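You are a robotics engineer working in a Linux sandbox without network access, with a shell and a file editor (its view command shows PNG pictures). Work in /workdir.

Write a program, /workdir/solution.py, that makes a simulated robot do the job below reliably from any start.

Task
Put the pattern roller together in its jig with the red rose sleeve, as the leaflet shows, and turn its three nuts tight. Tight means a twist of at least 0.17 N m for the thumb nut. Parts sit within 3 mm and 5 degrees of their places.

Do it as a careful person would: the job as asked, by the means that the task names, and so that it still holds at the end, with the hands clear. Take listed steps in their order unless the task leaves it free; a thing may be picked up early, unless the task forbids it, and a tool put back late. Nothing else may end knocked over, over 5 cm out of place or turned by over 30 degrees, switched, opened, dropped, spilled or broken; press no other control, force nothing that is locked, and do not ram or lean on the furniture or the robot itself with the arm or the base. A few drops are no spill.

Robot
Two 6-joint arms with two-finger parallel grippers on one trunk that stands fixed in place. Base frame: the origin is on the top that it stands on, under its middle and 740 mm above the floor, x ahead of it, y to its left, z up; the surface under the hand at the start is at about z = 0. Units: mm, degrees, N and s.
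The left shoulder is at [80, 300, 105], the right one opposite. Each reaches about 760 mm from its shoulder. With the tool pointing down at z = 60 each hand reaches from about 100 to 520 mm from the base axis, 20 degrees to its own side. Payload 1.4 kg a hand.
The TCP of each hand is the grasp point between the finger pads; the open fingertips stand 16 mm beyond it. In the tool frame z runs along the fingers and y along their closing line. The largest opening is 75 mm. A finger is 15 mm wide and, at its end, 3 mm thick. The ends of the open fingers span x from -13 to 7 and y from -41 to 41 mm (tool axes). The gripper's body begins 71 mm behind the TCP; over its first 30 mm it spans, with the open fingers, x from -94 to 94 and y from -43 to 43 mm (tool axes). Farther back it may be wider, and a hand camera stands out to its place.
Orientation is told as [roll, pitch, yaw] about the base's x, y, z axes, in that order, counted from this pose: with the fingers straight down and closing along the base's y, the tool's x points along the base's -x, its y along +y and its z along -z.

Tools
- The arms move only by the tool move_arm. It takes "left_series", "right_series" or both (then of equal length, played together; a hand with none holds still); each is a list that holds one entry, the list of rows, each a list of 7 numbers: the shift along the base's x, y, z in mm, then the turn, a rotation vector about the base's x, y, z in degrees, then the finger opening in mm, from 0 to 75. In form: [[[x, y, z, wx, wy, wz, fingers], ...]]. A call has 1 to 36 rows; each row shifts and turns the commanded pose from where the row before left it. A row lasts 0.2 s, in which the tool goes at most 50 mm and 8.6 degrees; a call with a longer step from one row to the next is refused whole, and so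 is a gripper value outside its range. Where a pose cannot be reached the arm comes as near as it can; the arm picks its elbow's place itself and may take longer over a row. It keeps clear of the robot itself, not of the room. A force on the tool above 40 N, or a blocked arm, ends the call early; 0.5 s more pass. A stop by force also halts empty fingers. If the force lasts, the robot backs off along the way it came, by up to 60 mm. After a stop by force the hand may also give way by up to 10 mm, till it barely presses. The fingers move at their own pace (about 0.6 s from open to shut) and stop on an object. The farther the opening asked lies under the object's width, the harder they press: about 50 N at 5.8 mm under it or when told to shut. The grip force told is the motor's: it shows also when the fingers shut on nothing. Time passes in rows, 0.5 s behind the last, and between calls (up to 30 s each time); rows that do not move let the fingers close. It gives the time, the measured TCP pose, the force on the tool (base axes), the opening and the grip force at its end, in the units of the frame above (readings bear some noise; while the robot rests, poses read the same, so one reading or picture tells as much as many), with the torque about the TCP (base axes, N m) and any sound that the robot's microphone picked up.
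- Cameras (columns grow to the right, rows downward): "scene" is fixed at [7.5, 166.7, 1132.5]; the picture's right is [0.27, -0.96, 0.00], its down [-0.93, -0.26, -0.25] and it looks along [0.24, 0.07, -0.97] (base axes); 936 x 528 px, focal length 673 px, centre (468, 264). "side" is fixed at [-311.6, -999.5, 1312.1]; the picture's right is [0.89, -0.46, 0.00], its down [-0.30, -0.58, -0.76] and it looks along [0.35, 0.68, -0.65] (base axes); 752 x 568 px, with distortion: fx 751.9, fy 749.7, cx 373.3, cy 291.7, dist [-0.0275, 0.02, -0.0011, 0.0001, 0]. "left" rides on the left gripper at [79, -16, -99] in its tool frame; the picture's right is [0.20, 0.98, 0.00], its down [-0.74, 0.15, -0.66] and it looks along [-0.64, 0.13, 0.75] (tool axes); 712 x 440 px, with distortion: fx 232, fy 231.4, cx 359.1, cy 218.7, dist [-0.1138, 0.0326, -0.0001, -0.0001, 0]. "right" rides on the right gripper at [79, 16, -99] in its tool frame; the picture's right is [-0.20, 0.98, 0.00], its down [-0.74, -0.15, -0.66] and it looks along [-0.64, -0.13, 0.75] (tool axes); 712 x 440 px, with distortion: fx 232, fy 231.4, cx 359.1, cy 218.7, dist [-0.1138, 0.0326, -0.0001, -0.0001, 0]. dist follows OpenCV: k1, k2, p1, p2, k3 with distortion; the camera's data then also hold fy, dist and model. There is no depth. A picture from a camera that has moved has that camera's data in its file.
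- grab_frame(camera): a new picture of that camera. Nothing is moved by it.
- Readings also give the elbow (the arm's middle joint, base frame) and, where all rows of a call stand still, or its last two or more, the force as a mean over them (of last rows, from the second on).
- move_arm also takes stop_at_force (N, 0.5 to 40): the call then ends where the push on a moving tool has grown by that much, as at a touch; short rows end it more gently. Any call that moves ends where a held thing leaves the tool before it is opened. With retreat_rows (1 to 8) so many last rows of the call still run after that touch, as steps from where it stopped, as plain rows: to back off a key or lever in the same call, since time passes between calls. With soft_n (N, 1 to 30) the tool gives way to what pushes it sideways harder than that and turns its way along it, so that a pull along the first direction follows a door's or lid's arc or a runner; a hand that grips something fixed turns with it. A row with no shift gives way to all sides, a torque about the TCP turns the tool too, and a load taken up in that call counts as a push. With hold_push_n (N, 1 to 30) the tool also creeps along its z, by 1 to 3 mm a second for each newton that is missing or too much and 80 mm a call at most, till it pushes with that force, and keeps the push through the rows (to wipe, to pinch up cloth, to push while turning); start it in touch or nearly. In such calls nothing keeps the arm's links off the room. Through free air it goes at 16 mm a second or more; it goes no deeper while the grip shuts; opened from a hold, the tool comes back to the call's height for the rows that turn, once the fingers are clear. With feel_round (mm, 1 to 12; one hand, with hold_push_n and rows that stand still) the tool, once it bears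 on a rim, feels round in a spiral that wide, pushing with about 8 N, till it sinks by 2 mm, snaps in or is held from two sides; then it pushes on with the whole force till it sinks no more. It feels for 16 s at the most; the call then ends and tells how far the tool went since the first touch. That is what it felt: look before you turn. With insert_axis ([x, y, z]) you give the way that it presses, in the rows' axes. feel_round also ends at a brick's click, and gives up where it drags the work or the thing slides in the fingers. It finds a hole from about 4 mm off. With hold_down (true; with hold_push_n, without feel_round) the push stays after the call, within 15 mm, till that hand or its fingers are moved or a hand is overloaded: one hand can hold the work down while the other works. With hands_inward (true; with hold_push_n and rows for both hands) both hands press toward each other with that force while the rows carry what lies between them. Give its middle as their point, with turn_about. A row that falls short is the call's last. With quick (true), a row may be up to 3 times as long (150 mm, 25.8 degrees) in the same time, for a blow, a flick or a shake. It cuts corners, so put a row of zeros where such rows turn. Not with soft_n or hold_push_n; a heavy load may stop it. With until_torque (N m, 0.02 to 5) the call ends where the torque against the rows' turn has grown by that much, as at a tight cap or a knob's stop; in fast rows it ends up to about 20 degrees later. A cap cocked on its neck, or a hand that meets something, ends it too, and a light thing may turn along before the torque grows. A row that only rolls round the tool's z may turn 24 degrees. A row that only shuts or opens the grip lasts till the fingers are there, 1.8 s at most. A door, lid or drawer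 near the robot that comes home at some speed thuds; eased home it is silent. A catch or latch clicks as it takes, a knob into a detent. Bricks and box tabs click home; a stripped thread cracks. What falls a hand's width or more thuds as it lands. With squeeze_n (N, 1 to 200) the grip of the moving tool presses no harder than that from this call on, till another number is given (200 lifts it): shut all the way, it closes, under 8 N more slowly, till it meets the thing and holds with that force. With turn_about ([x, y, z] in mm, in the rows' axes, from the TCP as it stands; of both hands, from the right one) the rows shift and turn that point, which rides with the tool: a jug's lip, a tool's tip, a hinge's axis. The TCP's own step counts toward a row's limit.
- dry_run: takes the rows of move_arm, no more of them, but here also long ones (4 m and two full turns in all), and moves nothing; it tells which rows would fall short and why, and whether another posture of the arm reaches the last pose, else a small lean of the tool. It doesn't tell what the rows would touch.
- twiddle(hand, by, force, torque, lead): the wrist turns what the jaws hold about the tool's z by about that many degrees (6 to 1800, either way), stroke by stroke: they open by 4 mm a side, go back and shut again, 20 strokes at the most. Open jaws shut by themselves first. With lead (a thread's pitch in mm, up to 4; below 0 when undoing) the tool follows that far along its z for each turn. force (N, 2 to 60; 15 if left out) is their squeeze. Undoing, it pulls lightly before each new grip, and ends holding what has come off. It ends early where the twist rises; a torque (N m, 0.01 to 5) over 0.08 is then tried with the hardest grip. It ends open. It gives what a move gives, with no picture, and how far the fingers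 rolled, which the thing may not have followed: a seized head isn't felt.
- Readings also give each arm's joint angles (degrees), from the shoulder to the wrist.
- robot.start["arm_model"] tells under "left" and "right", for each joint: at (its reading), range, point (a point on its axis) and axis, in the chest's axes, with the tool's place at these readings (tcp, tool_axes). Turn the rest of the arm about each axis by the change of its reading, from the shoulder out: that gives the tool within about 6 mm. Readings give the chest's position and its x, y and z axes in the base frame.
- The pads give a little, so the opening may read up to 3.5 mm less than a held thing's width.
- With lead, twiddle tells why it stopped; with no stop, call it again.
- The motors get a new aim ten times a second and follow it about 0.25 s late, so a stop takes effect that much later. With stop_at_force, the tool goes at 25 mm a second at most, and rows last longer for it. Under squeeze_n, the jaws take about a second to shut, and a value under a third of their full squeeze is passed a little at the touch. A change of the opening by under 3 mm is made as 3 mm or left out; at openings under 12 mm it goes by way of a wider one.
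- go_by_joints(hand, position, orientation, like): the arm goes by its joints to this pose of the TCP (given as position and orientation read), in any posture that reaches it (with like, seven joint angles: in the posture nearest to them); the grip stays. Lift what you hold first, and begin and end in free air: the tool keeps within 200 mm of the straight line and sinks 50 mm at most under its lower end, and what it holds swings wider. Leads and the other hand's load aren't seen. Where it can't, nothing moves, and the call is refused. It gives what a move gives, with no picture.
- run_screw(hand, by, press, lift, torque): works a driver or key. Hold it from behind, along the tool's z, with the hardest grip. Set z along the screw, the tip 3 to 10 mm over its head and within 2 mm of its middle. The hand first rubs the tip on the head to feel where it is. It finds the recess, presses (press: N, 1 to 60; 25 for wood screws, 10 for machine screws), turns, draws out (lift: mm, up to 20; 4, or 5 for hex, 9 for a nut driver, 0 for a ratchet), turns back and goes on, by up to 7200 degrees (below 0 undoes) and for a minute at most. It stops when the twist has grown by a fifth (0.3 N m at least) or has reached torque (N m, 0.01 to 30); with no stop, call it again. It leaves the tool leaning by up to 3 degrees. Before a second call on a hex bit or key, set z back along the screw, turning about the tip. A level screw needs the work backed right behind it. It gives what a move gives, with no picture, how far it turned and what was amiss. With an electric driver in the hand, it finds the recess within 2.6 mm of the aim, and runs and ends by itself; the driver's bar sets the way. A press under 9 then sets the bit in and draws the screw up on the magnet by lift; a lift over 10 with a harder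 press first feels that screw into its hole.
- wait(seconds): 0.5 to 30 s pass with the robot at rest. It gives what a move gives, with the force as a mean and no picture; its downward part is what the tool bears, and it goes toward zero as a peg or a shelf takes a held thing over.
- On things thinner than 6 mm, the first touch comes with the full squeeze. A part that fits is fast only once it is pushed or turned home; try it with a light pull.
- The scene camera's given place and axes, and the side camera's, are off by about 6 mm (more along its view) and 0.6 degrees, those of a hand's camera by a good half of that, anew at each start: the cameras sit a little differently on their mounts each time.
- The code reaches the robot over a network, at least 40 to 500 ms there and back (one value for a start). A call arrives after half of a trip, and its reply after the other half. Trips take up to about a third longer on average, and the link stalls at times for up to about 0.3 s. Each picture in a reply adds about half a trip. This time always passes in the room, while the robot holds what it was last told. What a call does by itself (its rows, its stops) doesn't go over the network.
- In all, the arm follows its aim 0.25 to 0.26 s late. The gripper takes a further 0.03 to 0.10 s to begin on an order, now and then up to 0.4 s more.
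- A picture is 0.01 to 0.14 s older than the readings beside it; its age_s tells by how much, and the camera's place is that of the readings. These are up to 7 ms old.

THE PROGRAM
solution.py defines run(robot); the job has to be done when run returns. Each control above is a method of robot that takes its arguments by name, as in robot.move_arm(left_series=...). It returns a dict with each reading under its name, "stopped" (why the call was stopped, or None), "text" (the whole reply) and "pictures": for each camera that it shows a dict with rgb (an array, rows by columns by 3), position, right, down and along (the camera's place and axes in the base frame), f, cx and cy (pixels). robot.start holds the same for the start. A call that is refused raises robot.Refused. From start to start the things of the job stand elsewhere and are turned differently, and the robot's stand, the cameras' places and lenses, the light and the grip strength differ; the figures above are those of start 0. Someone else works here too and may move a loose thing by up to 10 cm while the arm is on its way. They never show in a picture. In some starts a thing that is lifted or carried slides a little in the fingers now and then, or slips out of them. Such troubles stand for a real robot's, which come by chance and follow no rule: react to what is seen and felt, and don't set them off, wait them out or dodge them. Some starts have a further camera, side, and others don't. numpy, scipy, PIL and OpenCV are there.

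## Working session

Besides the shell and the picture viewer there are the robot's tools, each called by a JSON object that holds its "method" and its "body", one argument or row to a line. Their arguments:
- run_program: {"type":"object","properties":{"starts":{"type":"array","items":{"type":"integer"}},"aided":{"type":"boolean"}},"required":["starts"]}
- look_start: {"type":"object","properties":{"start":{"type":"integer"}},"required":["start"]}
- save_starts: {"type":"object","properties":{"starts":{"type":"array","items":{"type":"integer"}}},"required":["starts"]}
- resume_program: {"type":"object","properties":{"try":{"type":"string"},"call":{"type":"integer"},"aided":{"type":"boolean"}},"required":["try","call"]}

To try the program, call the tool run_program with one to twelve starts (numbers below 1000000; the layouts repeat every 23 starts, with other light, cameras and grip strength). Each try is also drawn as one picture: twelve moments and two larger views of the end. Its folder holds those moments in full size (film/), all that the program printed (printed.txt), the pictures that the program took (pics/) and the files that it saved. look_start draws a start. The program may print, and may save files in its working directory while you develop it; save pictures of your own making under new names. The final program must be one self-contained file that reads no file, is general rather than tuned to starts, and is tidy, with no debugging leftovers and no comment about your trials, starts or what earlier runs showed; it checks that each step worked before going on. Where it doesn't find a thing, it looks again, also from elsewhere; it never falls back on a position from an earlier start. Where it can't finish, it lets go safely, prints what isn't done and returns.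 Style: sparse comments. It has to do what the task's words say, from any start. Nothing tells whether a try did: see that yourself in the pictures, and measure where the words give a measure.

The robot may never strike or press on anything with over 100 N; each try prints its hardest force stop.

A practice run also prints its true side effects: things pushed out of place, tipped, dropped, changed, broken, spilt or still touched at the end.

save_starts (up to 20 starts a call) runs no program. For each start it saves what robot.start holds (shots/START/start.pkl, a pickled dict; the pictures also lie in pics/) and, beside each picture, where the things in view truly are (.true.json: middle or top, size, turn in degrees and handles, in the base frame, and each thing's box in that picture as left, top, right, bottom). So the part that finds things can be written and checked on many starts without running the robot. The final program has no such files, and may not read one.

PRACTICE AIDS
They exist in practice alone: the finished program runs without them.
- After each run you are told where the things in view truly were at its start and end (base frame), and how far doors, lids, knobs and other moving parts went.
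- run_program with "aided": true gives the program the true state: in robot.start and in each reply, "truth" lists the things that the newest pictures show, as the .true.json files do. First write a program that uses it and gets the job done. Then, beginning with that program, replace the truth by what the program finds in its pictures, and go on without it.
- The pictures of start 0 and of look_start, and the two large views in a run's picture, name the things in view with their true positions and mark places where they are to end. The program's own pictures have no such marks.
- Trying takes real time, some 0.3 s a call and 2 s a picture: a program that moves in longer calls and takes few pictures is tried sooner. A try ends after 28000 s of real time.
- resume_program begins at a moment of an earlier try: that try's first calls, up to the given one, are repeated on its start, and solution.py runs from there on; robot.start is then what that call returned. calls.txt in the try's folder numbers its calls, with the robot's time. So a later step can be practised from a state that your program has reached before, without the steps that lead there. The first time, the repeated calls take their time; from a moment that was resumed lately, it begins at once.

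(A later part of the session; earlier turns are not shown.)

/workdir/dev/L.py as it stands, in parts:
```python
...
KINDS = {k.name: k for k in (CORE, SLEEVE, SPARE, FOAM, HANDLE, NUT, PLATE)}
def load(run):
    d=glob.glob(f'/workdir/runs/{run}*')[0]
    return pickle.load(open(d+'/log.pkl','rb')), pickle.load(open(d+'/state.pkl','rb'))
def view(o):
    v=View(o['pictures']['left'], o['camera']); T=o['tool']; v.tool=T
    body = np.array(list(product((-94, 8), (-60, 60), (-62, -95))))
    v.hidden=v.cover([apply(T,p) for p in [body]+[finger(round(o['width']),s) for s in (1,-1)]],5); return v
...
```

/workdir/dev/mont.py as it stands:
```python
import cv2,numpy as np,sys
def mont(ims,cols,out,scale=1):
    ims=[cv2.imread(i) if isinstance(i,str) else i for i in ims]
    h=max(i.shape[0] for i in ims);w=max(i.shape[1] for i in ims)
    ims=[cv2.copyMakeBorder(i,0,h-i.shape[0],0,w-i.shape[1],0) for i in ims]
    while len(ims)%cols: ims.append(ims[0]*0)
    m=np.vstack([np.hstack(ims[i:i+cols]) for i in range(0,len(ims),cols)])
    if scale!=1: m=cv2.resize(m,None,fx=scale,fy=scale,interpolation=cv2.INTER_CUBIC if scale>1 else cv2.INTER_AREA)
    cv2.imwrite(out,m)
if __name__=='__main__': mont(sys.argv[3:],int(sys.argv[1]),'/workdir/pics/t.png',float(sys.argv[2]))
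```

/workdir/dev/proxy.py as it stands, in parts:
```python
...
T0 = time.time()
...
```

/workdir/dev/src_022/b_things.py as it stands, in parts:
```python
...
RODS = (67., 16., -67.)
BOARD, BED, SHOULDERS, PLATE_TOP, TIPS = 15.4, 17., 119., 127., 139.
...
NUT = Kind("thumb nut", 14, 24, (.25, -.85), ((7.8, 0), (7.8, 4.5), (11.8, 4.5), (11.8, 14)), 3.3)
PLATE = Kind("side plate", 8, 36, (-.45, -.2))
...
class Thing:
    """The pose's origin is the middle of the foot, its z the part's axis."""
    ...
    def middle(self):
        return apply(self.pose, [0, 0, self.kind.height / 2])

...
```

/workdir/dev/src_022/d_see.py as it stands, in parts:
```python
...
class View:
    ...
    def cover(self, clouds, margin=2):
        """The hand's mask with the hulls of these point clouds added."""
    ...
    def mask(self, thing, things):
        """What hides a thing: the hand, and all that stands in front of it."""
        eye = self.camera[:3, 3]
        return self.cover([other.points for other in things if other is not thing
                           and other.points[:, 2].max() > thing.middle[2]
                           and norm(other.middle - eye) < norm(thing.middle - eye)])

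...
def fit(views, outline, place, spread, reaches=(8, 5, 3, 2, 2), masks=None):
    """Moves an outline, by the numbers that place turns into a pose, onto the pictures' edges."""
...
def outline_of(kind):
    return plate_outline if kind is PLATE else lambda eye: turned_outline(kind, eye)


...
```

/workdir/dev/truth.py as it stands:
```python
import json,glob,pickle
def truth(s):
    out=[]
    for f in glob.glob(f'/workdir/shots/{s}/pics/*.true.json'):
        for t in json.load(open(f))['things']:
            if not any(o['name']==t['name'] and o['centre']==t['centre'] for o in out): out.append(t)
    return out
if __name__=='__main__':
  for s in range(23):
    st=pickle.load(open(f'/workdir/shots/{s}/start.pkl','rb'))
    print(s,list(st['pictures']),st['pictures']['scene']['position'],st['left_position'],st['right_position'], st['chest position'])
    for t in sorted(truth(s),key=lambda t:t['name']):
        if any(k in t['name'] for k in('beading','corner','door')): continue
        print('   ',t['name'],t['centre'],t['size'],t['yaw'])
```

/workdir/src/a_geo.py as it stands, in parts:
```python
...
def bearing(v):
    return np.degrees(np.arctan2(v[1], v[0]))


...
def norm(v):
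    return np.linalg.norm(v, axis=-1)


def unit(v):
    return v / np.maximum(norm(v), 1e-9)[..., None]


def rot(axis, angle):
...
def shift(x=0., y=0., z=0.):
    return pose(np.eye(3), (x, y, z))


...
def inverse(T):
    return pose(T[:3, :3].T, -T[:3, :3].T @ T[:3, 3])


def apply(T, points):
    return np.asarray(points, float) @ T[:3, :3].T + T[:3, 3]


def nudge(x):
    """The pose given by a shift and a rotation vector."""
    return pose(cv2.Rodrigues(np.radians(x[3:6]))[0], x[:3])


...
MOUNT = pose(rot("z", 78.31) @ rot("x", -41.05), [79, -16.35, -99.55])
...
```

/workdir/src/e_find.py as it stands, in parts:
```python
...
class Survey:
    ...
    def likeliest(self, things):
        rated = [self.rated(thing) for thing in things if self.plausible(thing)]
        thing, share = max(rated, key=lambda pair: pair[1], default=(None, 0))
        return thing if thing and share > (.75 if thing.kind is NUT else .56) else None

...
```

```bash
cd /workdir; sed -n '/^take thumb nut/,$p' runs/023_start136/out.txt | grep -v "^   hue\|^   rated\|^cal\|^   holes" | cut -c1-210 | head -70; echo; grep -h "placed" runs/023_*/out.txt | grep "140\.\]\|134\.\]\|152\.\]" | cut -c1-150
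```

```text
take thumb nut [ -29.3 -154.9   -0. ] grip [ 0.  0. 19.] 0 None 40 [47.3 28.4 92.8 56.8 88.4  1.3] # 213 t 289.2
  anyway 0.87 0 0.87 0 up 0.87 down 0.55 relief 0.08
  check 74 85 0.87 [-0.3  1.1 -0.   0.   0.   0. ] T[ -30. -156.    7.] -58 0
  hold 36 [90. 78.] [ 0.2  1.3  0.6 -0.1 -0.4  0. ] mid [ -28.9 -152.4    6.8] 0.4 w 22.3 T[ -29. -155.    7.] -59 0
  hold 36 [90. 90.] [-0.3  0.2  0.4 -0.1 -0.4  0. ] mid [ -27.7 -153.9   41.6] 1.0 w 22.3 T[ -28. -156.   42.] -59 1
 present [ 6.4  8.6 86.5 84.1 88.5  0.3] 9.0 # 229
  hold 35 [87. 78.] [-0.5  0.1  0.9 -0.1  0.4  0. ] mid [  0.7  68.1 165.7] 0.8 w 22.3 T[  0.  66. 167.] -19 0
  frame 213 0.96 [-0.4  2.1  0.6  0.   0.1 -0. ]
  hold 33 [82. 80.] [-0.4  0.2  0.6 -0.1 -0.1  0. ] mid [  0.4  70.  149.3] 0.4 w 22.3 T[ -1.  68. 151.] -19 0
  frame 194 1.0 [-0.6  1.7  0.9 -0.   0.1 -0.1]
  hold 39 [97. 82.] [-0.7  0.1  0.7 -0.1 -0.3  0. ] mid [ -0.3  69.5 149.2] 0.4 w 22.3 T[ -2.  68. 152.] -19 1
  frame 194 1.0 [-0.7  1.4  0.8  0.   0.1 -0.3]
  perch [  0.7  68.2 132.3]
  hold 39 [97. 85.] [-0.4 -0.   0.6 -0.1 -0.5  0. ] mid [  1.3  68.2 139.1] 0.8 w 22.3 T[  0.  67. 142.] -19 1
 placed 73 86 0.85 [-0.5  0.8 -0.1  0.   0.   0. ] T[  0.  67. 140.] -20 0 # 255 t 330.8
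MARK 255 5 t 330.8 real 390 cpu 19
take thumb nut [ -99.5 -125.2   -0.2] grip [ 0.  0. 19.] 0 None 40 [ 54.4  14.9 112.   51.2  88.4  -1.6] # 255 t 330.8
  anyway 0.86 0 0.86 0 up 0.86 down 0.43 relief 0.09
  check 73 85 0.86 [-0.8  0.1  0.   0.   0.  -0. ] T[-100. -127.    7.] 122 0
  hold 33 [78. 78.] [ 0.2  0.8  0.6 -0.  -0.2 -0. ] mid [ -99.7 -124.2    6.7] 0.2 w 22.6 T[-100. -127.    7.] 122 0
  hold 38 [90. 77.] [-0.7 -0.   0.7 -0.1 -0.6  0. ] mid [ -98.  -125.5   42.3] 0.6 w 22.6 T[ -98. -127.   43.] 122 0
 present [17.  10.6 84.  84.3 88.5  1. ] 9.3 # 268
  hold 40 [95. 82.] [-0.6  0.7  0.6 -0.1 -0.4 -0. ] mid [  0.8  16.8 166.4] 1.9 w 22.6 T[ -1.  15. 168.] 162 1
  frame 176 0.98 [-0.3  2.4  1.   0.2  0.1  0. ]
  hold 39 [92. 82.] [-0.6 -0.   0.8 -0.1 -0.4  0. ] mid [  0.8  18.3 149.3] 0.4 w 22.6 T[ -1.  16. 152.] 162 1
  frame 149 0.98 [-0.5  2.3  1.   0.2  0.1  0. ]
    stop # 286 t 364.4 real 423 p [ -3.2  17.3 157.8] F [1.2, -0.6, 1.6] M [0.0, 0.01, -0.02] w 22.6 52.1 stopped in row 5 (left hand): the force on the tool changed by as much as w
    stop # 287 t 365.5 real 425 p [ -3.2  17.5 157.8] F [-1.7, 0.3, -2.0] M [-0.03, 0.02, -0.02] w 22.6 51.9 stopped in row 3 (left hand): the force on the tool changed by as much as w
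  perch [ -1.6  18.4 136.4]
  hold 40 [95. 97.] [-0.5  0.2  0.4 -0.1 -0.5 -0. ] mid [ -0.8  19.1 143.4] 0.6 w 22.6 T[ -3.  17. 147.] 162 2
 placed 10 86 0.12 [-1.6  2.2 -0.1  0.   0.   0. ] T[  0.  67. 140.] -20 0 # 291 t 368.4
TROUBLE the thumb nut is not seen in its place # 291 t 368.4 T[  0.  67. 140.] -20 0
survey 8 sl[ 0. 67. 68.]/0 ro[ 0. 16. 67.]/0 co[ 0. 67. 67.]/0 ha[  0. -67.  68.]/0 pl[  0.   0. 123.]/0 nu[  0.  67. 140.]/0 sl[ 70. 269.  47.]/0 nu[-205.  -99.    7.]/0 nu[-186.  -35.    7.]/0
take thumb nut [-205.1  -99.4   -0.1] grip [ 0.  0. 19.] 0 None 40 [ 74.8   0.6 128.5  49.1  88.3  -1.3] # 316 t 403.7
  anyway 0.88 0 0.88 0 up 0.88 down 0.48 relief 0.08
  check 75 85 0.88 [ 2.   2.  -0.3  0.   0.   0. ] T[-205.  -99.    7.] 50 0
  hold 31 [73. 71.] [ 0.2  0.8  0.3 -0.1 -0.2 -0. ] mid [-202.3  -96.7    6.6] 0.2 w 22.9 T[-204.  -99.    7.] 50 2
  hold 37 [88. 73.] [-0.5  0.2  0.5 -0.1 -0.5 -0. ] mid [-201.9  -99.3   41.4] 1.1 w 22.9 T[-203. -101.   42.] 50 1
 present [17.  10.9 84.  84.4 88.6  1. ] 8.4 # 329
  hold 35 [87. 78.] [-0.4  0.3  0.6 -0.1  0.1 -0. ] mid [  0.1  16.3 165. ] 1.4 w 22.6 T[ -1.  15. 167.] 111 1
  frame 167 0.97 [-0.5  1.5  1.   0.3  0.1 -0.2]
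  hold 39 [97. 97.] [-0.8  0.1  0.8 -0.1 -0.5  0. ] mid [  0.6  17.9 149.4] 0.6 w 22.6 T[ -1.  17. 152.] 110 1
  frame 149 0.98 [-0.6  1.9  1.1  0.3  0.  -0.1]
  perch [  0.8  17.1 132. ]
  hold 41 [100.  97.] [-0.5  0.1  0.5 -0.1 -0.6 -0. ] mid [  1.5  17.5 138.8] 0.6 w 22.6 T[ -1.  16. 142.] 111 1
 placed 71 86 0.83 [ 0.1  1.4 -0.6  0.   0.   0. ] T[  0.  16. 140.] 111 0 # 345 t 442.5
MARK 345 4 t 442.5 real 492 cpu 24
take thumb nut [-186.3  -34.7    0. ] grip [ 0.  0. 19.] 0 None 40 [ 58.7 -11.6 139.5  50.7  88.3   7.7] # 345 t 442.5
  anyway 0.82 0 0.82 0 up 0.82 down 0.72 relief 0.19
  check 92 127 0.72 [ -0.5   1.5  14.4  76.1 163.1   0. ] T[-188.  -35.    7.] -108 180
take thumb nut [-186.8  -33.1   14.5] grip [-4.5  0.  -5.5] 142 90 40 [ 63.1  27.1 114.7  74.4  89.5  -2.9] # 361 t 448.9
  anyway 0.8 180 0.8 180 up 0.87 down 0.8 relief 0.18
  check 100 125 0.8 [-0.9  2.4 -0.3  0.  -0.   0. ] T[-188.  -35.    7.] -108 180
  hold 55 [82. 82.] [-0.1  0.  -0.9 -0.   1.1 -0. ] mid [-187.3  -30.8    8.2] 179.0 w 22.3 T[-187.  -35.    7.] -108 180
  hold 52 [78. 74.] [ 0.6  0.1 -0.9  0.1  0.   0.1] mid [-174.7  -53.    43.6] 179.4 w 22.3 T[-175.  -56.   42.] -109 179
TROUBLE no room to put the thumb nut down # 375 t 466.0 T[  0.  16. 140.] 111 0
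  hold 46 [70. 75.] [ 0.5  0.1 -0.6  0.   0.3  0. ] mid [-174.6  -53.    44.6] 179.1 w 22.3 T[-175.  -56.   42.] -109 179
TROUBLE no room to put the thumb nut down # 376 t 466.0 T[  0.  16. 140.] 111 0
  hold 48 [73. 75.] [ 0.2 -0.  -0.3  0.1 -0.   0. ] mid [-174.6  -53.1   44.9] 179.2 w 22.3 T[-175.  -56.   42.] -109 179
TROUBLE no room to put the thumb nut down # 377 t 466.0 T[  0.  16. 140.] 111 0
  hold 45 [68. 77.] [ 0.2  0.  -0.3  0.  -0.3  0. ] mid [-174.5  -53.1   45.2] 179.5 w 22.3 T[-175.  -56.   42.] -109 179
TROUBLE no room to put the thumb nut down # 378 t 466.0 T[  0.  16. 140.] 111 0
  hold 48 [72. 76.] [ 0.2  0.  -0.2  0.   0.   0. ] mid [-174.5  -53.1   45.5] 179.5 w 22.3 T[-175.  -56.   42.] -109 179
TROUBLE no room to put the thumb nut down # 379 t 466.0 T[  0.  16. 140.] 111 0
  hold 49 [74. 76.] [ 0.2 -0.1 -0.2  0.   0.   0. ] mid [-174.6  -53.2   45.7] 179.5 w 22.3 T[-175.  -56.   42.] -109 179
TROUBLE no room to put the thumb nut down # 380 t 466.0 T[  0.  16. 140.] 111 0
  hold 49 [74. 75.] [0.  0.  0.  0.  0.1 0. ] mid [-174.6  -53.1   45.7] 179.4 w 22.3 T[-175.  -56.   42.] -109 179
TROUBLE no room to put the thumb nut down # 381 t 466.0 T[  0.  16. 140.] 111 0
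  hold 50 [75. 73.] [-0.   0.   0.1  0.   0.5  0. ] mid [-174.6  -53.1   45.7] 178.9 w 22.3 T[-175.  -56.   42.] -109 179
TROUBLE no room to put the thumb nut down # 382 t 466.0 T[  0.  16. 140.] 111 0

 placed 56 73 0.77 [ 0.1 -0.2 -0.1  0.   0.   0. ] T[ -1.  67. 140.] -153 0 # 337 t 527.9
 placed 64 85 0.75 [-0.5 -0.1 -0.4  0.   0.   0. ] T[ -1.  16. 140.] 55 0 # 431 t 640.2
 placed 74 83 0.89 [ 1.1  0.1 -0.   0.   0.   0. ] T[ -1.  66. 140.] -158 0 # 267 t 414.4
 placed 81 85 0.95 [ 0.9  0.1 -0.1  0.   0.   0. ] T[ -1.  15. 140.] -114 0 # 302 t 461.0
 placed 75 85 0.88 [ 0.3  1.1 -0.2  0.   0.   0. ] T[ -1. -68. 140.] 132 0 # 340 t 511.9
 placed 78 81 0.96 [ 1.9 -0.5 -0.2  0.   0.   0. ] T[ -1.  66. 140.] 134 0 # 275 t 359.5
 placed 77 86 0.9 [ 0.7  0.5 -0.1  0.   0.   0. ] T[ -1.  15. 140.] 15 0 # 314 t 397.3
 placed 79 86 0.92 [ 0.8  0.2 -0.2  0.   0.   0. ] T[ -1. -68. 140.] -84 0 # 350 t 433.4
 placed 61 85 0.72 [ 0.2 -0.3 -0.   0.   0.  -0. ] T[  0.  66. 140.] 55 0 # 443 t 668.8
 placed 11 86 0.13 [-2.5 -2.8  0.   0.   0.   0. ] T[  0.  66. 140.] 55 0 # 480 t 719.7
 placed 71 86 0.83 [-0.5  0.5 -0.1  0.   0.   0. ] T[  0.  16. 140.] -146 0 # 714 t 1006.6
 placed 9 85 0.11 [-3.1 -1.6 -0.   0.   0.   0. ] T[  0.  16. 140.] -146 0 # 859 t 1233.5
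 placed 68 85 0.8 [-0.5  0.5  0.   0.   0.  -0. ] T[ -1. -67. 140.] -85 0 # 1106 t 1563.1
 placed 81 85 0.95 [ 0.4  1.8 -0.4  0.   0.   0. ] T[ -1.  67. 140.] -85 0 # 296 t 374.8
 placed 82 85 0.96 [ 1.   1.2 -0.3  0.   0.   0. ] T[ -1.  16. 140.] 60 0 # 334 t 413.8
 placed 78 85 0.92 [ 1.1  1.3 -0.3  0.   0.   0. ] T[ -1. -67. 140.] -22 0 # 376 t 454.9
 placed 82 85 0.96 [-0.5  1.1  0.1  0.   0.  -0. ] T[ -1.  67. 140.] 162 0 # 391 t 526.0
 placed 77 85 0.91 [-0.3  0.8 -0.1  0.   0.   0. ] T[ -1.  16. 140.] 170 0 # 429 t 566.5
 placed 73 85 0.86 [ 1.4  0.8  0.   0.   0.  -0. ] T[  0. -67. 140.] 17 0 # 468 t 607.5
 placed 72 85 0.85 [-0.2 -0.1 -0.2  0.   0.   0. ] T[  1.  66. 140.] 140 0 # 296 t 460.1
 placed 73 79 0.92 [-0.9  0.1 -0.1  0.   0.   0. ] T[  0.  15. 140.] 117 0 # 341 t 513.0
 placed 74 79 0.94 [ 0.6 -0.9  0.1  0.   0.  -0. ] T[  0. -68. 140.] -22 0 # 382 t 558.6
 placed 67 72 0.93 [ 0.7 -1.8 -0.2  0.   0.   0. ] T[ -1.  66. 140.] 31 0 # 393 t 476.1
 placed 68 77 0.88 [ 0.9 -0.7 -0.1  0.   0.   0. ] T[ -1.  16. 140.] -16 0 # 433 t 528.7
 placed 73 86 0.85 [ 0.2  0.8 -0.2  0.   0.   0. ] T[ -1. -68. 140.] 38 0 # 569 t 726.8
 placed 73 86 0.85 [-0.5  0.8 -0.1  0.   0.   0. ] T[  0.  67. 140.] -20 0 # 255 t 330.8
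 placed 10 86 0.12 [-1.6  2.2 -0.1  0.   0.   0. ] T[  0.  67. 140.] -20 0 # 291 t 368.4
 placed 71 86 0.83 [ 0.1  1.4 -0.6  0.   0.   0. ] T[  0.  16. 140.] 111 0 # 345 t 442.5
 placed 82 85 0.96 [-0.3  0.4  0.1  0.   0.  -0. ] T[  0.  66. 140.] 88 0 # 341 t 420.0
 placed 11 86 0.13 [-4.4 -1.7 -0.1  0.   0.   0. ] T[  0.  66. 140.] 88 0 # 405 t 497.1
 placed 15 85 0.18 [-0.7 -5.2 -0.1  0.   0.   0. ] T[  7. -18. 134.] -11 180 # 552 t 649.4
```

```bash
cd /workdir; sed -n '/^take thumb nut/,$p' runs/023_start137/out.txt | grep -v "^   hue\|^   rated\|^cal\|^   holes\|spots" | sed -n '/^MARK.* 6 t/,$p' | cut -c1-210 | head -90
```

```text
(no output)
```

```bash
cd /workdir/dev; cat > h1.py <<'E'
exec(open('/workdir/dev/L.py').read())
out=[]
for r in sorted(glob.glob('/workdir/runs/023_*')):
    L=pickle.load(open(r+'/log.pkl','rb')); jig=np.array([t for t in L[0]['truth'] if t['name']=='roller frame'][0]['centre'][:2]+[0.])
    prev=None; k=0
    for o in L:
        if o.get('tag')!='look': continue
        k=k+1 if o.get('held') else 0
        if not o.get('held') or not o.get('truth'): continue
        c=[(np.array(t['centre'])-jig,t['yaw'],t['tilt']) for t in o['truth'] if t['name']==o['held']]
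        if not c: continue
        m=apply(o['tool']@o['hold'],[0,0,KINDS[o['held']].height/2]); c,yaw,tilt=min(c,key=lambda n:norm(n[0]-m))
        if norm(c-m)>12: continue
        fr=[np.array(t['centre'])-jig for t in o['truth'] if t['name']=='roller frame']
        out.append(dict(run=r[-3:],n=o['n'],k=k,c=c,tilt=tilt,frame=fr[0] if fr else None,o={k:o[k] for k in ('pictures','camera','tool','width','things','hold','held')}))
pickle.dump(out,open('/workdir/dev/held.pkl','wb'))
for name in ('thumb nut','wooden core','rose sleeve','foam roller','wooden handle','side plate'):
  for k in range(1,7):
    E=np.array([ (apply(x['o']['tool']@x['o']['hold'],[0,0,KINDS[name].height/2])-x['c'])@x['o']['tool'][:3,:3] for x in out if x['o']['held']==name and x['k']==k and (x['tilt']<8 or x['tilt']>172 and name!='thumb nut')])
    if len(E): print(name,k,len(E),E.mean(0),E.std(0))
E
python3 h1.py; cd ..; grep -h -B1 -A2 "  perch" runs/023_*/out.txt | grep "perch\|hold\|placed\|stop" | cut -c1-130 | sed 's/stopped in.*//' | awk '/perch/{p=$0; getline h; print p, "|", substr(h,index(h,"mid"))}' | head -60
```

```text
thumb nut 1 39 [-0.07  0.21 -0.01] [1.35 0.96 0.71]
thumb nut 2 38 [-0.64  0.74  0.37] [1.32 1.02 0.68]
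thumb nut 3 33 [-1.44  0.94  1.14] [1.04 0.81 0.96]
thumb nut 4 30 [-1.64  1.12  1.65] [0.95 0.57 1.02]
thumb nut 5 30 [-1.77  1.27  2.01] [0.8  0.55 1.09]
thumb nut 6 6 [-1.67  1.16  2.05] [0.57 0.68 0.46]
wooden core 1 10 [-1.13 -0.39  1.3 ] [0.74 0.69 0.76]
wooden core 2 10 [-1.57  0.3   0.67] [0.7  0.84 0.62]
wooden core 3 10 [-1.69  0.58  0.99] [0.69 0.78 0.85]
wooden core 4 10 [-1.76  0.44  0.97] [0.49 0.79 0.87]
wooden core 5 10 [-1.68  0.44  1.03] [0.53 0.55 0.59]
wooden core 6 10 [-1.74  0.83  1.05] [0.77 0.75 0.64]
rose sleeve 1 13 [-1.94  0.02  3.29] [0.56 0.89 0.71]
rose sleeve 2 12 [-3.33  0.99  0.62] [1.14 0.81 3.07]
rose sleeve 3 12 [-3.07  1.03  1.53] [0.49 1.02 1.1 ]
rose sleeve 4 10 [-2.83  1.33  2.12] [0.67 0.69 0.53]
rose sleeve 5 10 [-3.17  1.17  2.27] [0.82 0.75 0.52]
rose sleeve 6 10 [-2.59  1.29  1.94] [0.92 0.79 0.71]
foam roller 1 11 [ 0.08 -0.32 -0.02] [1.02 1.05 0.37]
foam roller 2 9 [-2.06  0.56 -0.09] [1.27 0.88 1.73]
foam roller 3 9 [-1.87  0.9   1.22] [1.23 1.22 1.61]
foam roller 4 9 [-1.83  0.91  1.56] [0.72 1.18 1.43]
foam roller 5 9 [-1.94  1.01  1.95] [0.68 0.94 1.34]
foam roller 6 10 [-2.43  0.7   1.99] [2.3  0.77 1.79]
wooden handle 1 11 [-0.73  0.3   0.4 ] [0.78 1.02 0.72]
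wooden handle 2 11 [-1.91  0.49 -1.37] [1.27 1.21 2.73]
wooden handle 3 12 [-1.83  0.53  0.13] [0.66 0.97 0.66]
wooden handle 4 10 [-1.98  0.81  0.44] [0.44 0.64 0.51]
wooden handle 5 10 [-2.01  0.97  0.61] [0.36 0.65 0.39]
wooden handle 6 10 [-2.11  1.05  0.33] [0.45 0.49 0.54]
side plate 1 11 [-0.4   0.02 -0.59] [0.97 1.15 0.54]
side plate 2 10 [-0.16  0.94 -0.92] [1.19 1.05 0.67]
side plate 3 10 [-0.04  0.52 -1.15] [0.64 0.82 1.03]
side plate 4 10 [-0.43  0.54 -1.11] [0.63 0.85 1.36]
side plate 5 10 [-0.3   0.49 -0.79] [0.85 0.73 0.59]
side plate 6 10 [-0.23  0.68 -0.67] [0.78 0.74 0.68]
  perch [  1.   65.5 131.6] | mid [  1.2  65.4 138.8] 0.2 w 22.4 T[ -1.  67. 142.] -153 3
  perch [ -0.2  15.2 135.9] |     stop # 381 t 583.3 real 652 p [  1.   13.1 158.9] F [-1.5, -0.9, -0.4] M [0.0, -0.01, 0.0] w 22.1 52.7 
  perch [ -0.5  14.8 136.2] |     stop # 387 t 590.3 real 659 p [ -0.   14.5 159.1] F [-1.1, -1.9, -1.6] M [0.0, 0.03, 0.0] w 22.1 53.5 
  perch [ -1.1  15.7 136. ] |     stop # 393 t 597.2 real 667 p [ -0.6  14.7 158.7] F [-1.4, -0.2, -0.3] M [-0.01, 0.01, -0.03] w 22.1 52.6 
  perch [ -1.8  16.  135.8] |     stop # 399 t 604.3 real 675 p [ -1.1  13.1 158.7] F [-0.7, 0.9, 1.0] M [0.03, -0.02, 0.0] w 22.1 53.6 
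  perch [ -2.4  14.2 136.2] |     stop # 405 t 611.3 real 683 p [  0.6  12.6 158.9] F [-1.8, -0.6, -0.2] M [-0.02, 0.01, -0.01] w 22.1 52.9 
  perch [ -0.7  14.1 136.4] |     stop # 411 t 618.1 real 690 p [  0.2  12.2 158.8] F [-1.1, -0.7, -1.4] M [0.0, 0.02, 0.02] w 22.1 52.3 
  perch [ -1.1  14.2 136.1] |     stop # 417 t 625.0 real 698 p [  2.7  13.5 158.9] F [-0.3, 0.4, 0.0] M [-0.02, 0.01, 0.02] w 22.1 53.1 
  perch [  1.4  14.9 136.2] |     stop # 423 t 631.8 real 706 p [  1.6  15.3 159.3] F [0.1, 0.0, -0.4] M [-0.05, 0.0, -0.04] w 22.1 53.0 
  perch [  0.4  16.7 136.2] |   perch [ -1.8  18.8 131.5]
  perch [  2.4  67.7 131.6] | mid [  2.8  68.  138.2] 0.9 w 22.2 T[  1.  66. 141.] -158 1
  perch [  1.4  16.2 133.1] | mid [  1.5  16.4 139.8] 0.3 w 22.2 T[  0.  15. 142.] -114 2
  perch [  1.8 -65.9 130.7] | mid [  1.6 -65.7 137.9] 0.9 w 22.6 T[  0. -68. 140.] 132 0
  perch [  3.4  66.9 131.7] | mid [  3.1  66.8 139.2] 0.5 w 22.7 T[  1.  66. 141.] 134 1
  perch [ -1.4  15.7 139.1] |     stop # 310 t 394.6 real 454 p [  0.2  15.4 152.2] F [1.7, 1.4, 1.4] M [0.0, -0.1, -0.02] w 22.4 58.0 
  perch [  1.   16.8 132.8] | mid [  1.2  16.9 139.4] 0.6 w 22.4 T[  0.  15. 140.] 15 0
  perch [  2.3 -65.7 131.5] | mid [  2.4 -65.8 138.3] 0.7 w 22.7 T[  0. -68. 140.] -84 0
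  perch [  1.5  67.5 132.4] | mid [  1.6  68.  139.3] 8.6 w 22.0 T[  0.  66. 141.] 55 7
  perch [  0.   15.7 136.3] | mid [  0.   16.2 142.9] 0.5 w 22.4 T[ -2.  13. 147.] 146 2
  perch [ -0.4  16.1 136.7] |     stop # 704 t 994.6 real 988 p [  0.   13.1 156.4] F [-0.3, -0.7, -1.2] M [-0.02, 0.02, 0.04] w 22.8 51.1 
  perch [  0.2  15.5 136.7] |   perch [  1.   18.5 131.2]
  perch [ -0.5 -66.8 134.6] | mid [ -0.5 -66.6 141.3] 0.6 w 22.8 T[ -4. -69. 147.] 80 2
  perch [ -0.1 -67.  134. ] | mid [ -0.3 -66.9 140.3] 0.7 w 22.0 T[ -1. -68. 141.] -85 6
  perch [  2.   68.1 131.6] | mid [  1.9  68.2 138.4] 0.8 w 22.5 T[  0.  67. 140.] -85 0
  perch [  1.4  17.3 132. ] | mid [  1.6  17.7 138.5] 0.6 w 22.2 T[ -1.  16. 140.] 60 0
  perch [ -0.3 -66.2 137.7] |     stop # 372 t 452.1 real 526 p [ -0.1 -66.5 151.6] F [-1.2, 0.9, -0.9] M [0.21, -0.09, -0.01] w 22.2 55.9 
  perch [  2.6 -65.7 131.8] | mid [  2.7 -65.5 138.2] 0.9 w 22.2 T[  0. -67. 140.] -22 0
  perch [ -1.5  68.5 137.8] |   perch [  2.   69.5 131.6]
  perch [  1.4  17.8 132.2] | mid [  0.7  17.4 139.7] 0.8 w 22.8 T[  0.  16. 140.] 170 0
  perch [  0.8 -66.2 132.7] | mid [  0.5 -66.3 140. ] 0.1 w 22.0 T[ -1. -67. 141.] 17 2
  perch [ -2.1  67.1 131.8] | mid [ -1.8  67.  138.7] 0.9 w 22.4 T[  0.  66. 140.] 140 0
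  perch [ -0.4  16.  137. ] |     stop # 336 t 508.5 real 599 p [  0.6  14.2 157.8] F [-2.7, -1.7, -1.6] M [0.04, 0.04, -0.03] w 22.2 56.1 
  perch [ -0.2  16.2 131.6] | mid [  0.2  16.1 138.4] 1.1 w 22.2 T[  1.  16. 140.] 117 0
  perch [  0.2 -68.6 131.8] | mid [  0.3 -67.7 139.1] 0.8 w 22.6 T[  0. -68. 140.] -22 0
  perch [ -0.   65.8 137.4] |   perch [  2.6  65.3 131.4]
  perch [  0.7  15.5 137.7] | mid [  0.8  15.4 144.5] 0.6 w 22.2 T[ -1.  15. 146.] -11 1
  perch [  1.5 -65.3 131.9] | mid [  1.5 -65.9 138.5] 0.8 w 22.6 T[ -1. -68. 140.] 38 0
  perch [  0.7  68.2 132.3] | mid [  1.3  68.2 139.1] 0.8 w 22.3 T[  0.  67. 142.] -19 1
  perch [ -1.6  18.4 136.4] | mid [ -0.8  19.1 143.4] 0.6 w 22.6 T[ -3.  17. 147.] 162 2
  perch [  0.8  17.1 132. ] | mid [  1.5  17.5 138.8] 0.6 w 22.6 T[ -1.  16. 142.] 111 1
  perch [  0.5  65.2 137.5] |     stop # 324 t 404.3 real 491 p [  2.   64.4 158.9] F [-1.0, -1.4, -0.7] M [-0.03, 0.01, -0.02] w 22.6 50.9 
  perch [  1.9  65.2 137.6] |     stop # 330 t 410.4 real 497 p [  1.8  64.5 158.7] F [2.3, 1.9, 1.5] M [0.0, 0.04, -0.03] w 22.6 50.5 
  perch [  0.9  65.6 137.4] |     stop # 336 t 416.3 real 503 p [  0.7  65.9 158.2] F [0.2, -0.3, -1.7] M [0.02, -0.03, 0.03] w 22.6 50.5 
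  perch [ -0.4  67.4 136.1] | mid [ -0.3  67.5 142.9] 0.2 w 22.6 T[  0.  66. 145.] 88 2
  perch [  0.4  14.1 136.8] | mid [  0.8  14.2 143.5] 0.3 w 22.8 T[ -1.  13. 146.] 87 2
  perch [  0.6  15.3 136.5] | mid [  0.7  15.  143.2] 0.2 w 22.4 T[  1.  13. 147.] 30 3
```

```bash
cd /workdir/dev; cat > h2.py <<'E'
exec(open('/workdir/dev/L.py').read())
import dataclasses
H=pickle.load(open('/workdir/dev/held.pkl','rb'))
def sight(view,things,seat):
    spot=np.r_[seat,TIPS]
    if any(t.mounted and t.kind is PLATE for t in things):
        outline, spread = top_outline, [2, 2, 1.5, .5, .5, 1]; hidden = view.cover([t.points for t in things if t.middle[2] > PLATE_TOP])
    else:
        outline, spread = jig_outline, [1.5, 1.5, .8, .25, .25, .5]; hidden = view.cover([t.points for t in things])
    f=fit([view], outline, lambda x: shift(*spot) @ nudge(x) @ shift(*-spot), spread, (7, 5, 3, 2, 2), [hidden])
    return apply(f.pose,spot)-spot
name=sys.argv[1]; K0=KINDS[name]; D=[]
for x in H:
    o=x['o']
    if o['held']!=name or x['k'] not in (4,5) or x['c'][2]-K0.height/2<141 or 8<x['tilt']<172 or (name=='thumb nut' and x['tilt']>90): continue
    v=view(o); things=[Thing(KINDS[k],P,m) for k,P,m in o['things']]; T=o['tool']@o['hold']
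    held=min((t for t in things if t.kind is K0),key=lambda t:norm(t.middle-x['c'])); held.pose=T
    rod=min(RODS,key=lambda y:abs(y-x['c'][1])); s=sight(v,things,[0,rod])
    fr=x['frame'] if x['frame'] is not None else np.zeros(3)
    D.append((x,v,things,held,s-[fr[0],fr[1],0]))
S=np.array([d[4]@d[0]['o']['tool'][:3,:3] for d in D]); print(len(D),'seat error (tool)',S.mean(0),S.std(0))
for dr in map(float,sys.argv[2:]):
    K=dataclasses.replace(K0,profile=tuple((r+dr,z) for r,z in K0.profile))
    if name=='thumb nut': NUT=K
    E=[]
    for x,v,things,held,s in D:
        tool=x['o']['tool']; T=held.pose; hid=v.mask(held,things)
        for _ in range(5):
            f=fit([v],outline_of(K),lambda p:tool@nudge(p)@inverse(tool)@T,[2,1.5,2,1,2,1],(4,3,2,2),[hid]); T=f.pose
        foot=apply(T,[0,0,K.height/2]); foot=foot-T[:3,2]*np.sign(T[2,2])*K.height/2*(name!='thumb nut')*0
        E.append(np.r_[(foot-x['c']-s)@tool[:3,:3],f.share,int(x['run'])])
    E=np.array(E); print(dr,E[:,:4].mean(0),E[:,:4].std(0))
    if dr==float(sys.argv[-1]): print(np.array([np.r_[r,E[E[:,4]==r,:3].mean(0),E[E[:,4]==r,:3].std(0)] for r in np.unique(E[:,4])]))
E
python3 h2.py "thumb nut" 0 -.15 -.3 -.22 & python3 h2.py "rose sleeve" 0 -.3 -.5 > /tmp/o2; wait; cat /tmp/o2
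```

```text
36 seat error (tool) [-0.49  0.84 -0.8 ] [0.91 0.71 0.46]
0.0 [-2.1   0.4   3.68  0.97] [1.06 0.61 1.12 0.04]
-0.15 [-1.51  0.26  2.85  0.97] [1.07 0.62 1.13 0.04]
-0.3 [-0.91  0.11  2.    0.96] [1.08 0.62 1.15 0.05]
-0.22 [-1.25  0.19  2.48  0.96] [1.07 0.62 1.13 0.04]
[[117.    -1.92   0.38   3.8    0.18   0.62   0.25]
 [118.    -1.18   0.02   2.44   0.34   0.51   0.33]
 [120.    -0.49   0.85   1.12   0.43   0.58   0.7 ]
 [122.    -1.9    0.49   3.15   1.48   0.21   1.67]
 [126.    -1.68  -0.05   2.04   0.34   0.29   0.71]
 [128.    -0.37  -0.38   1.6    0.33   0.46   0.18]
 [130.    -0.04   0.25   1.79   0.31   0.35   0.45]
 [131.    -1.18  -0.47   2.38   0.65   0.44   0.49]
 [136.    -2.92   0.31   4.01   0.25   0.37   0.17]
 [137.    -0.56   0.66   2.3    0.3    0.69   0.45]]
12 seat error (tool) [-0.52  0.66 -0.04] [0.34 0.61 0.31]
0.0 [-2.58  0.63  2.43  0.73] [1.21 0.39 0.92 0.07]
-0.3 [-2.1   0.59  1.85  0.72] [1.2  0.38 0.9  0.06]
-0.5 [-1.72  0.58  1.37  0.72] [1.16 0.36 0.82 0.03]
[[117.    -1.46   0.47   1.42   0.     0.     0.  ]
 [118.    -0.95   0.48   0.54   0.     0.     0.  ]
 [120.    -0.56   0.25   0.9    0.     0.     0.  ]
 [122.    -1.57   0.13   1.45   0.02   0.19   0.07]
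 [126.    -3.05   0.72   2.18   0.     0.     0.  ]
 [128.    -3.85   1.24   2.71   0.03   0.2    0.21]
 [130.    -0.28   0.68   0.71   0.     0.     0.  ]
 [131.    -1.04   0.51  -0.14   0.     0.     0.  ]
 [136.    -1.54   0.5    1.39   0.     0.     0.  ]
 [137.    -0.96   0.58   1.14   0.     0.     0.  ]]
```

```bash
cd /workdir/dev; cat > h3.py <<'E'
exec(open('/workdir/dev/h2.py').read().split("name=sys.argv")[0])
name=sys.argv[1]; K0=KINDS[name]; C=[]
for x in H:
    if x['o']['held']!=name: continue
    if x['k']==1: C.append([])
    if C and x['k']==len(C[-1])+1 and x['k']<=5:
        o=x['o']; x['v']=view(o); x['things']=[Thing(KINDS[k],P,m) for k,P,m in o['things']]
        x['held']=min((t for t in x['things'] if t.kind is K0),key=lambda t:norm(t.middle-apply(o['tool']@o['hold'],[0,0,K0.height/2]))); x['held'].pose=o['tool']@o['hold']
        x['hid']=x['v'].mask(x['held'],x['things']); x['s']=None
        if x['k']>3 and x['c'][2]-K0.height/2>141 and (x['tilt']<12 or x['tilt']>168 and K0.reversible):
            rod=min(RODS,key=lambda y:abs(y-x['c'][1])); fr=x['frame'] if x['frame'] is not None else np.zeros(3)
            x['s']=sight(x['v'],x['things'],[0,rod if name!='side plate' else 0])-[fr[0],fr[1],0]
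        C[-1].append(x)
C=[c for c in C if any(x['s'] is not None for x in c)]
for arg in sys.argv[2:]:
    dr,sr=map(float,arg.split(','))
    K=dataclasses.replace(K0,profile=tuple((r+dr,z) for r,z in K0.profile)) if K0.profile else K0
    if name=='thumb nut': NUT=K
    E=[]
    for c in C:
        hold=c[0]['o']['hold']
        for x in c:
            v=x['v']; tool=x['o']['tool']; T0=tool@hold; outline=outline_of(K); hid=x['hid']
            slips = sorted(product(range(-10, 11, 2), [0], range(-10, 21, 2), [0], range(-20, 21, 4), [0.]), key=norm)
            slipped = likeliest(v, outline, [tool @ nudge(np.array(s)) @ hold for s in slips], hid)
            ray=unit(apply(hold,[0,0,K.height/2])-MOUNT[:3,3]); F=np.eye(6); F[:3,:3]-=(1-sr/2)*np.outer(ray,ray)
            fits=[fit([v],outline,lambda p:tool@nudge(G@p)@inverse(tool)@T,[2,1.5,2,1,2,1],(6,4,3,2,2),[hid]) for T,G in ((T0,F),(slipped,np.eye(6)))]
            pick=fits[1].share > max(fits[0].share + .1, .55); f=fits[pick]
            if f.share>.45 and f.count>12: hold=inverse(tool)@f.pose
            if x['s'] is not None:
                R=rot('z',bearing(tool[:,1])-90)
                E.append(np.r_[(apply(tool@hold,[0,0,K.height/2])-x['c']-x['s'])@R,f.share,int(x['run']),x['n']])
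    E=np.array(E); print(name,arg,len(E),'mean',E[:,:4].mean(0),'sd',E[:,:4].std(0),'xy pct',np.percentile(norm(E[:,:2]),[50,90,100]))
E
(python3 h3.py "thumb nut" 0,2 -.5,2 0,.3 -.5,.3 -.5,.8; python3 h3.py "wooden core" 0,2 -.4,2 0,.3 -.4,.8 )> /tmp/o1 & (python3 h3.py "rose sleeve" 0,2 -.8,2 0,.3 -.8,.8; python3 h3.py "foam roller" 0,2 -.6,2 0,.3 -.6,.8;  python3 h3.py "wooden handle" 0,2 -.3,2 0,.3 -.3,.8) > /tmp/o2; wait; cat /tmp/o1 /tmp/o2; grep -c feel ../runs/023_*/out.txt
```

```text
thumb nut 0,2 37 mean [ 1.4   0.27 -2.87  0.96] sd [0.88 0.6  0.93 0.05] xy pct [1.65 2.37 4.63]
thumb nut -.5,2 37 mean [-0.31 -0.15 -0.32  0.95] sd [0.84 0.61 0.91 0.06] xy pct [0.96 1.65 2.  ]
thumb nut 0,.3 37 mean [ 0.39  0.09 -1.49  0.93] sd [1.43 0.64 1.6  0.06] xy pct [0.76 2.32 4.64]
thumb nut -.5,.3 37 mean [ 0.03 -0.09 -0.89  0.94] sd [0.72 0.6  0.79 0.07] xy pct [0.78 1.37 2.18]
thumb nut -.5,.8 37 mean [-0.13 -0.12 -0.65  0.94] sd [0.73 0.6  0.75 0.07] xy pct [0.74 1.46 2.25]
wooden core 0,2 10 mean [ 1.62  0.03 -0.44  0.81] sd [0.7  0.5  0.32 0.03] xy pct [1.66 2.66 2.72]
wooden core -.4,2 10 mean [-0.45 -0.24  0.84  0.77] sd [0.89 0.53 0.79 0.05] xy pct [1.03 1.55 2.04]
wooden core 0,.3 10 mean [ 1.3  -0.03 -0.27  0.82] sd [0.46 0.46 0.35 0.03] xy pct [1.48 1.81 1.89]
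wooden core -.4,.8 10 mean [ 0.2  -0.09  0.38  0.76] sd [0.86 0.55 0.57 0.04] xy pct [1.03 1.3  1.6 ]
rose sleeve 0,2 12 mean [ 3.23  0.63 -1.37  0.73] sd [1.36 0.38 0.49 0.06] xy pct [3.07 5.63 6.01]
rose sleeve -.8,2 12 mean [ 1.38  0.53 -0.22  0.72] sd [1.14 0.35 0.41 0.04] xy pct [1.19 3.52 3.67]
rose sleeve 0,.3 12 mean [ 3.16  0.63 -1.34  0.75] sd [0.88 0.32 0.37 0.06] xy pct [2.84 4.63 4.83]
rose sleeve -.8,.8 12 mean [ 1.48  0.47 -0.27  0.71] sd [0.89 0.36 0.44 0.03] xy pct [1.45 2.94 3.29]
foam roller 0,2 11 mean [ 2.85  0.64 -1.05  0.79] sd [0.77 0.52 1.07 0.03] xy pct [3.09 3.69 3.74]
foam roller -.6,2 11 mean [ 0.5   0.38 -0.2   0.76] sd [2.07 0.86 0.99 0.04] xy pct [2.42 2.87 2.94]
foam roller 0,.3 11 mean [ 2.22  0.47 -0.53  0.81] sd [0.91 0.57 0.98 0.04] xy pct [2.75 3.41 3.63]
foam roller -.6,.8 11 mean [0.03 0.44 0.1  0.76] sd [2.12 0.75 1.02 0.07] xy pct [2.62 2.85 2.87]
wooden handle 0,2 11 mean [2.   0.29 0.13 0.86] sd [0.48 0.55 0.31 0.07] xy pct [2.04 2.52 3.05]
wooden handle -.3,2 11 mean [1.11 0.11 0.44 0.85] sd [0.67 0.5  0.35 0.08] xy pct [1.23 1.86 2.35]
wooden handle 0,.3 11 mean [1.51 0.3  0.35 0.86] sd [0.47 0.54 0.32 0.06] xy pct [1.57 2.01 2.41]
wooden handle -.3,.8 11 mean [1.14 0.1  0.43 0.86] sd [0.67 0.5  0.33 0.08] xy pct [1.14 2.24 2.28]
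../runs/023_start117/out.txt:1
../runs/023_start118/out.txt:0
../runs/023_start120/out.txt:0
../runs/023_start122/out.txt:0
../runs/023_start126/out.txt:0
../runs/023_start128/out.txt:1
../runs/023_start130/out.txt:1
../runs/023_start131/out.txt:0
../runs/023_start136/out.txt:0
../runs/023_start137/out.txt:0
```

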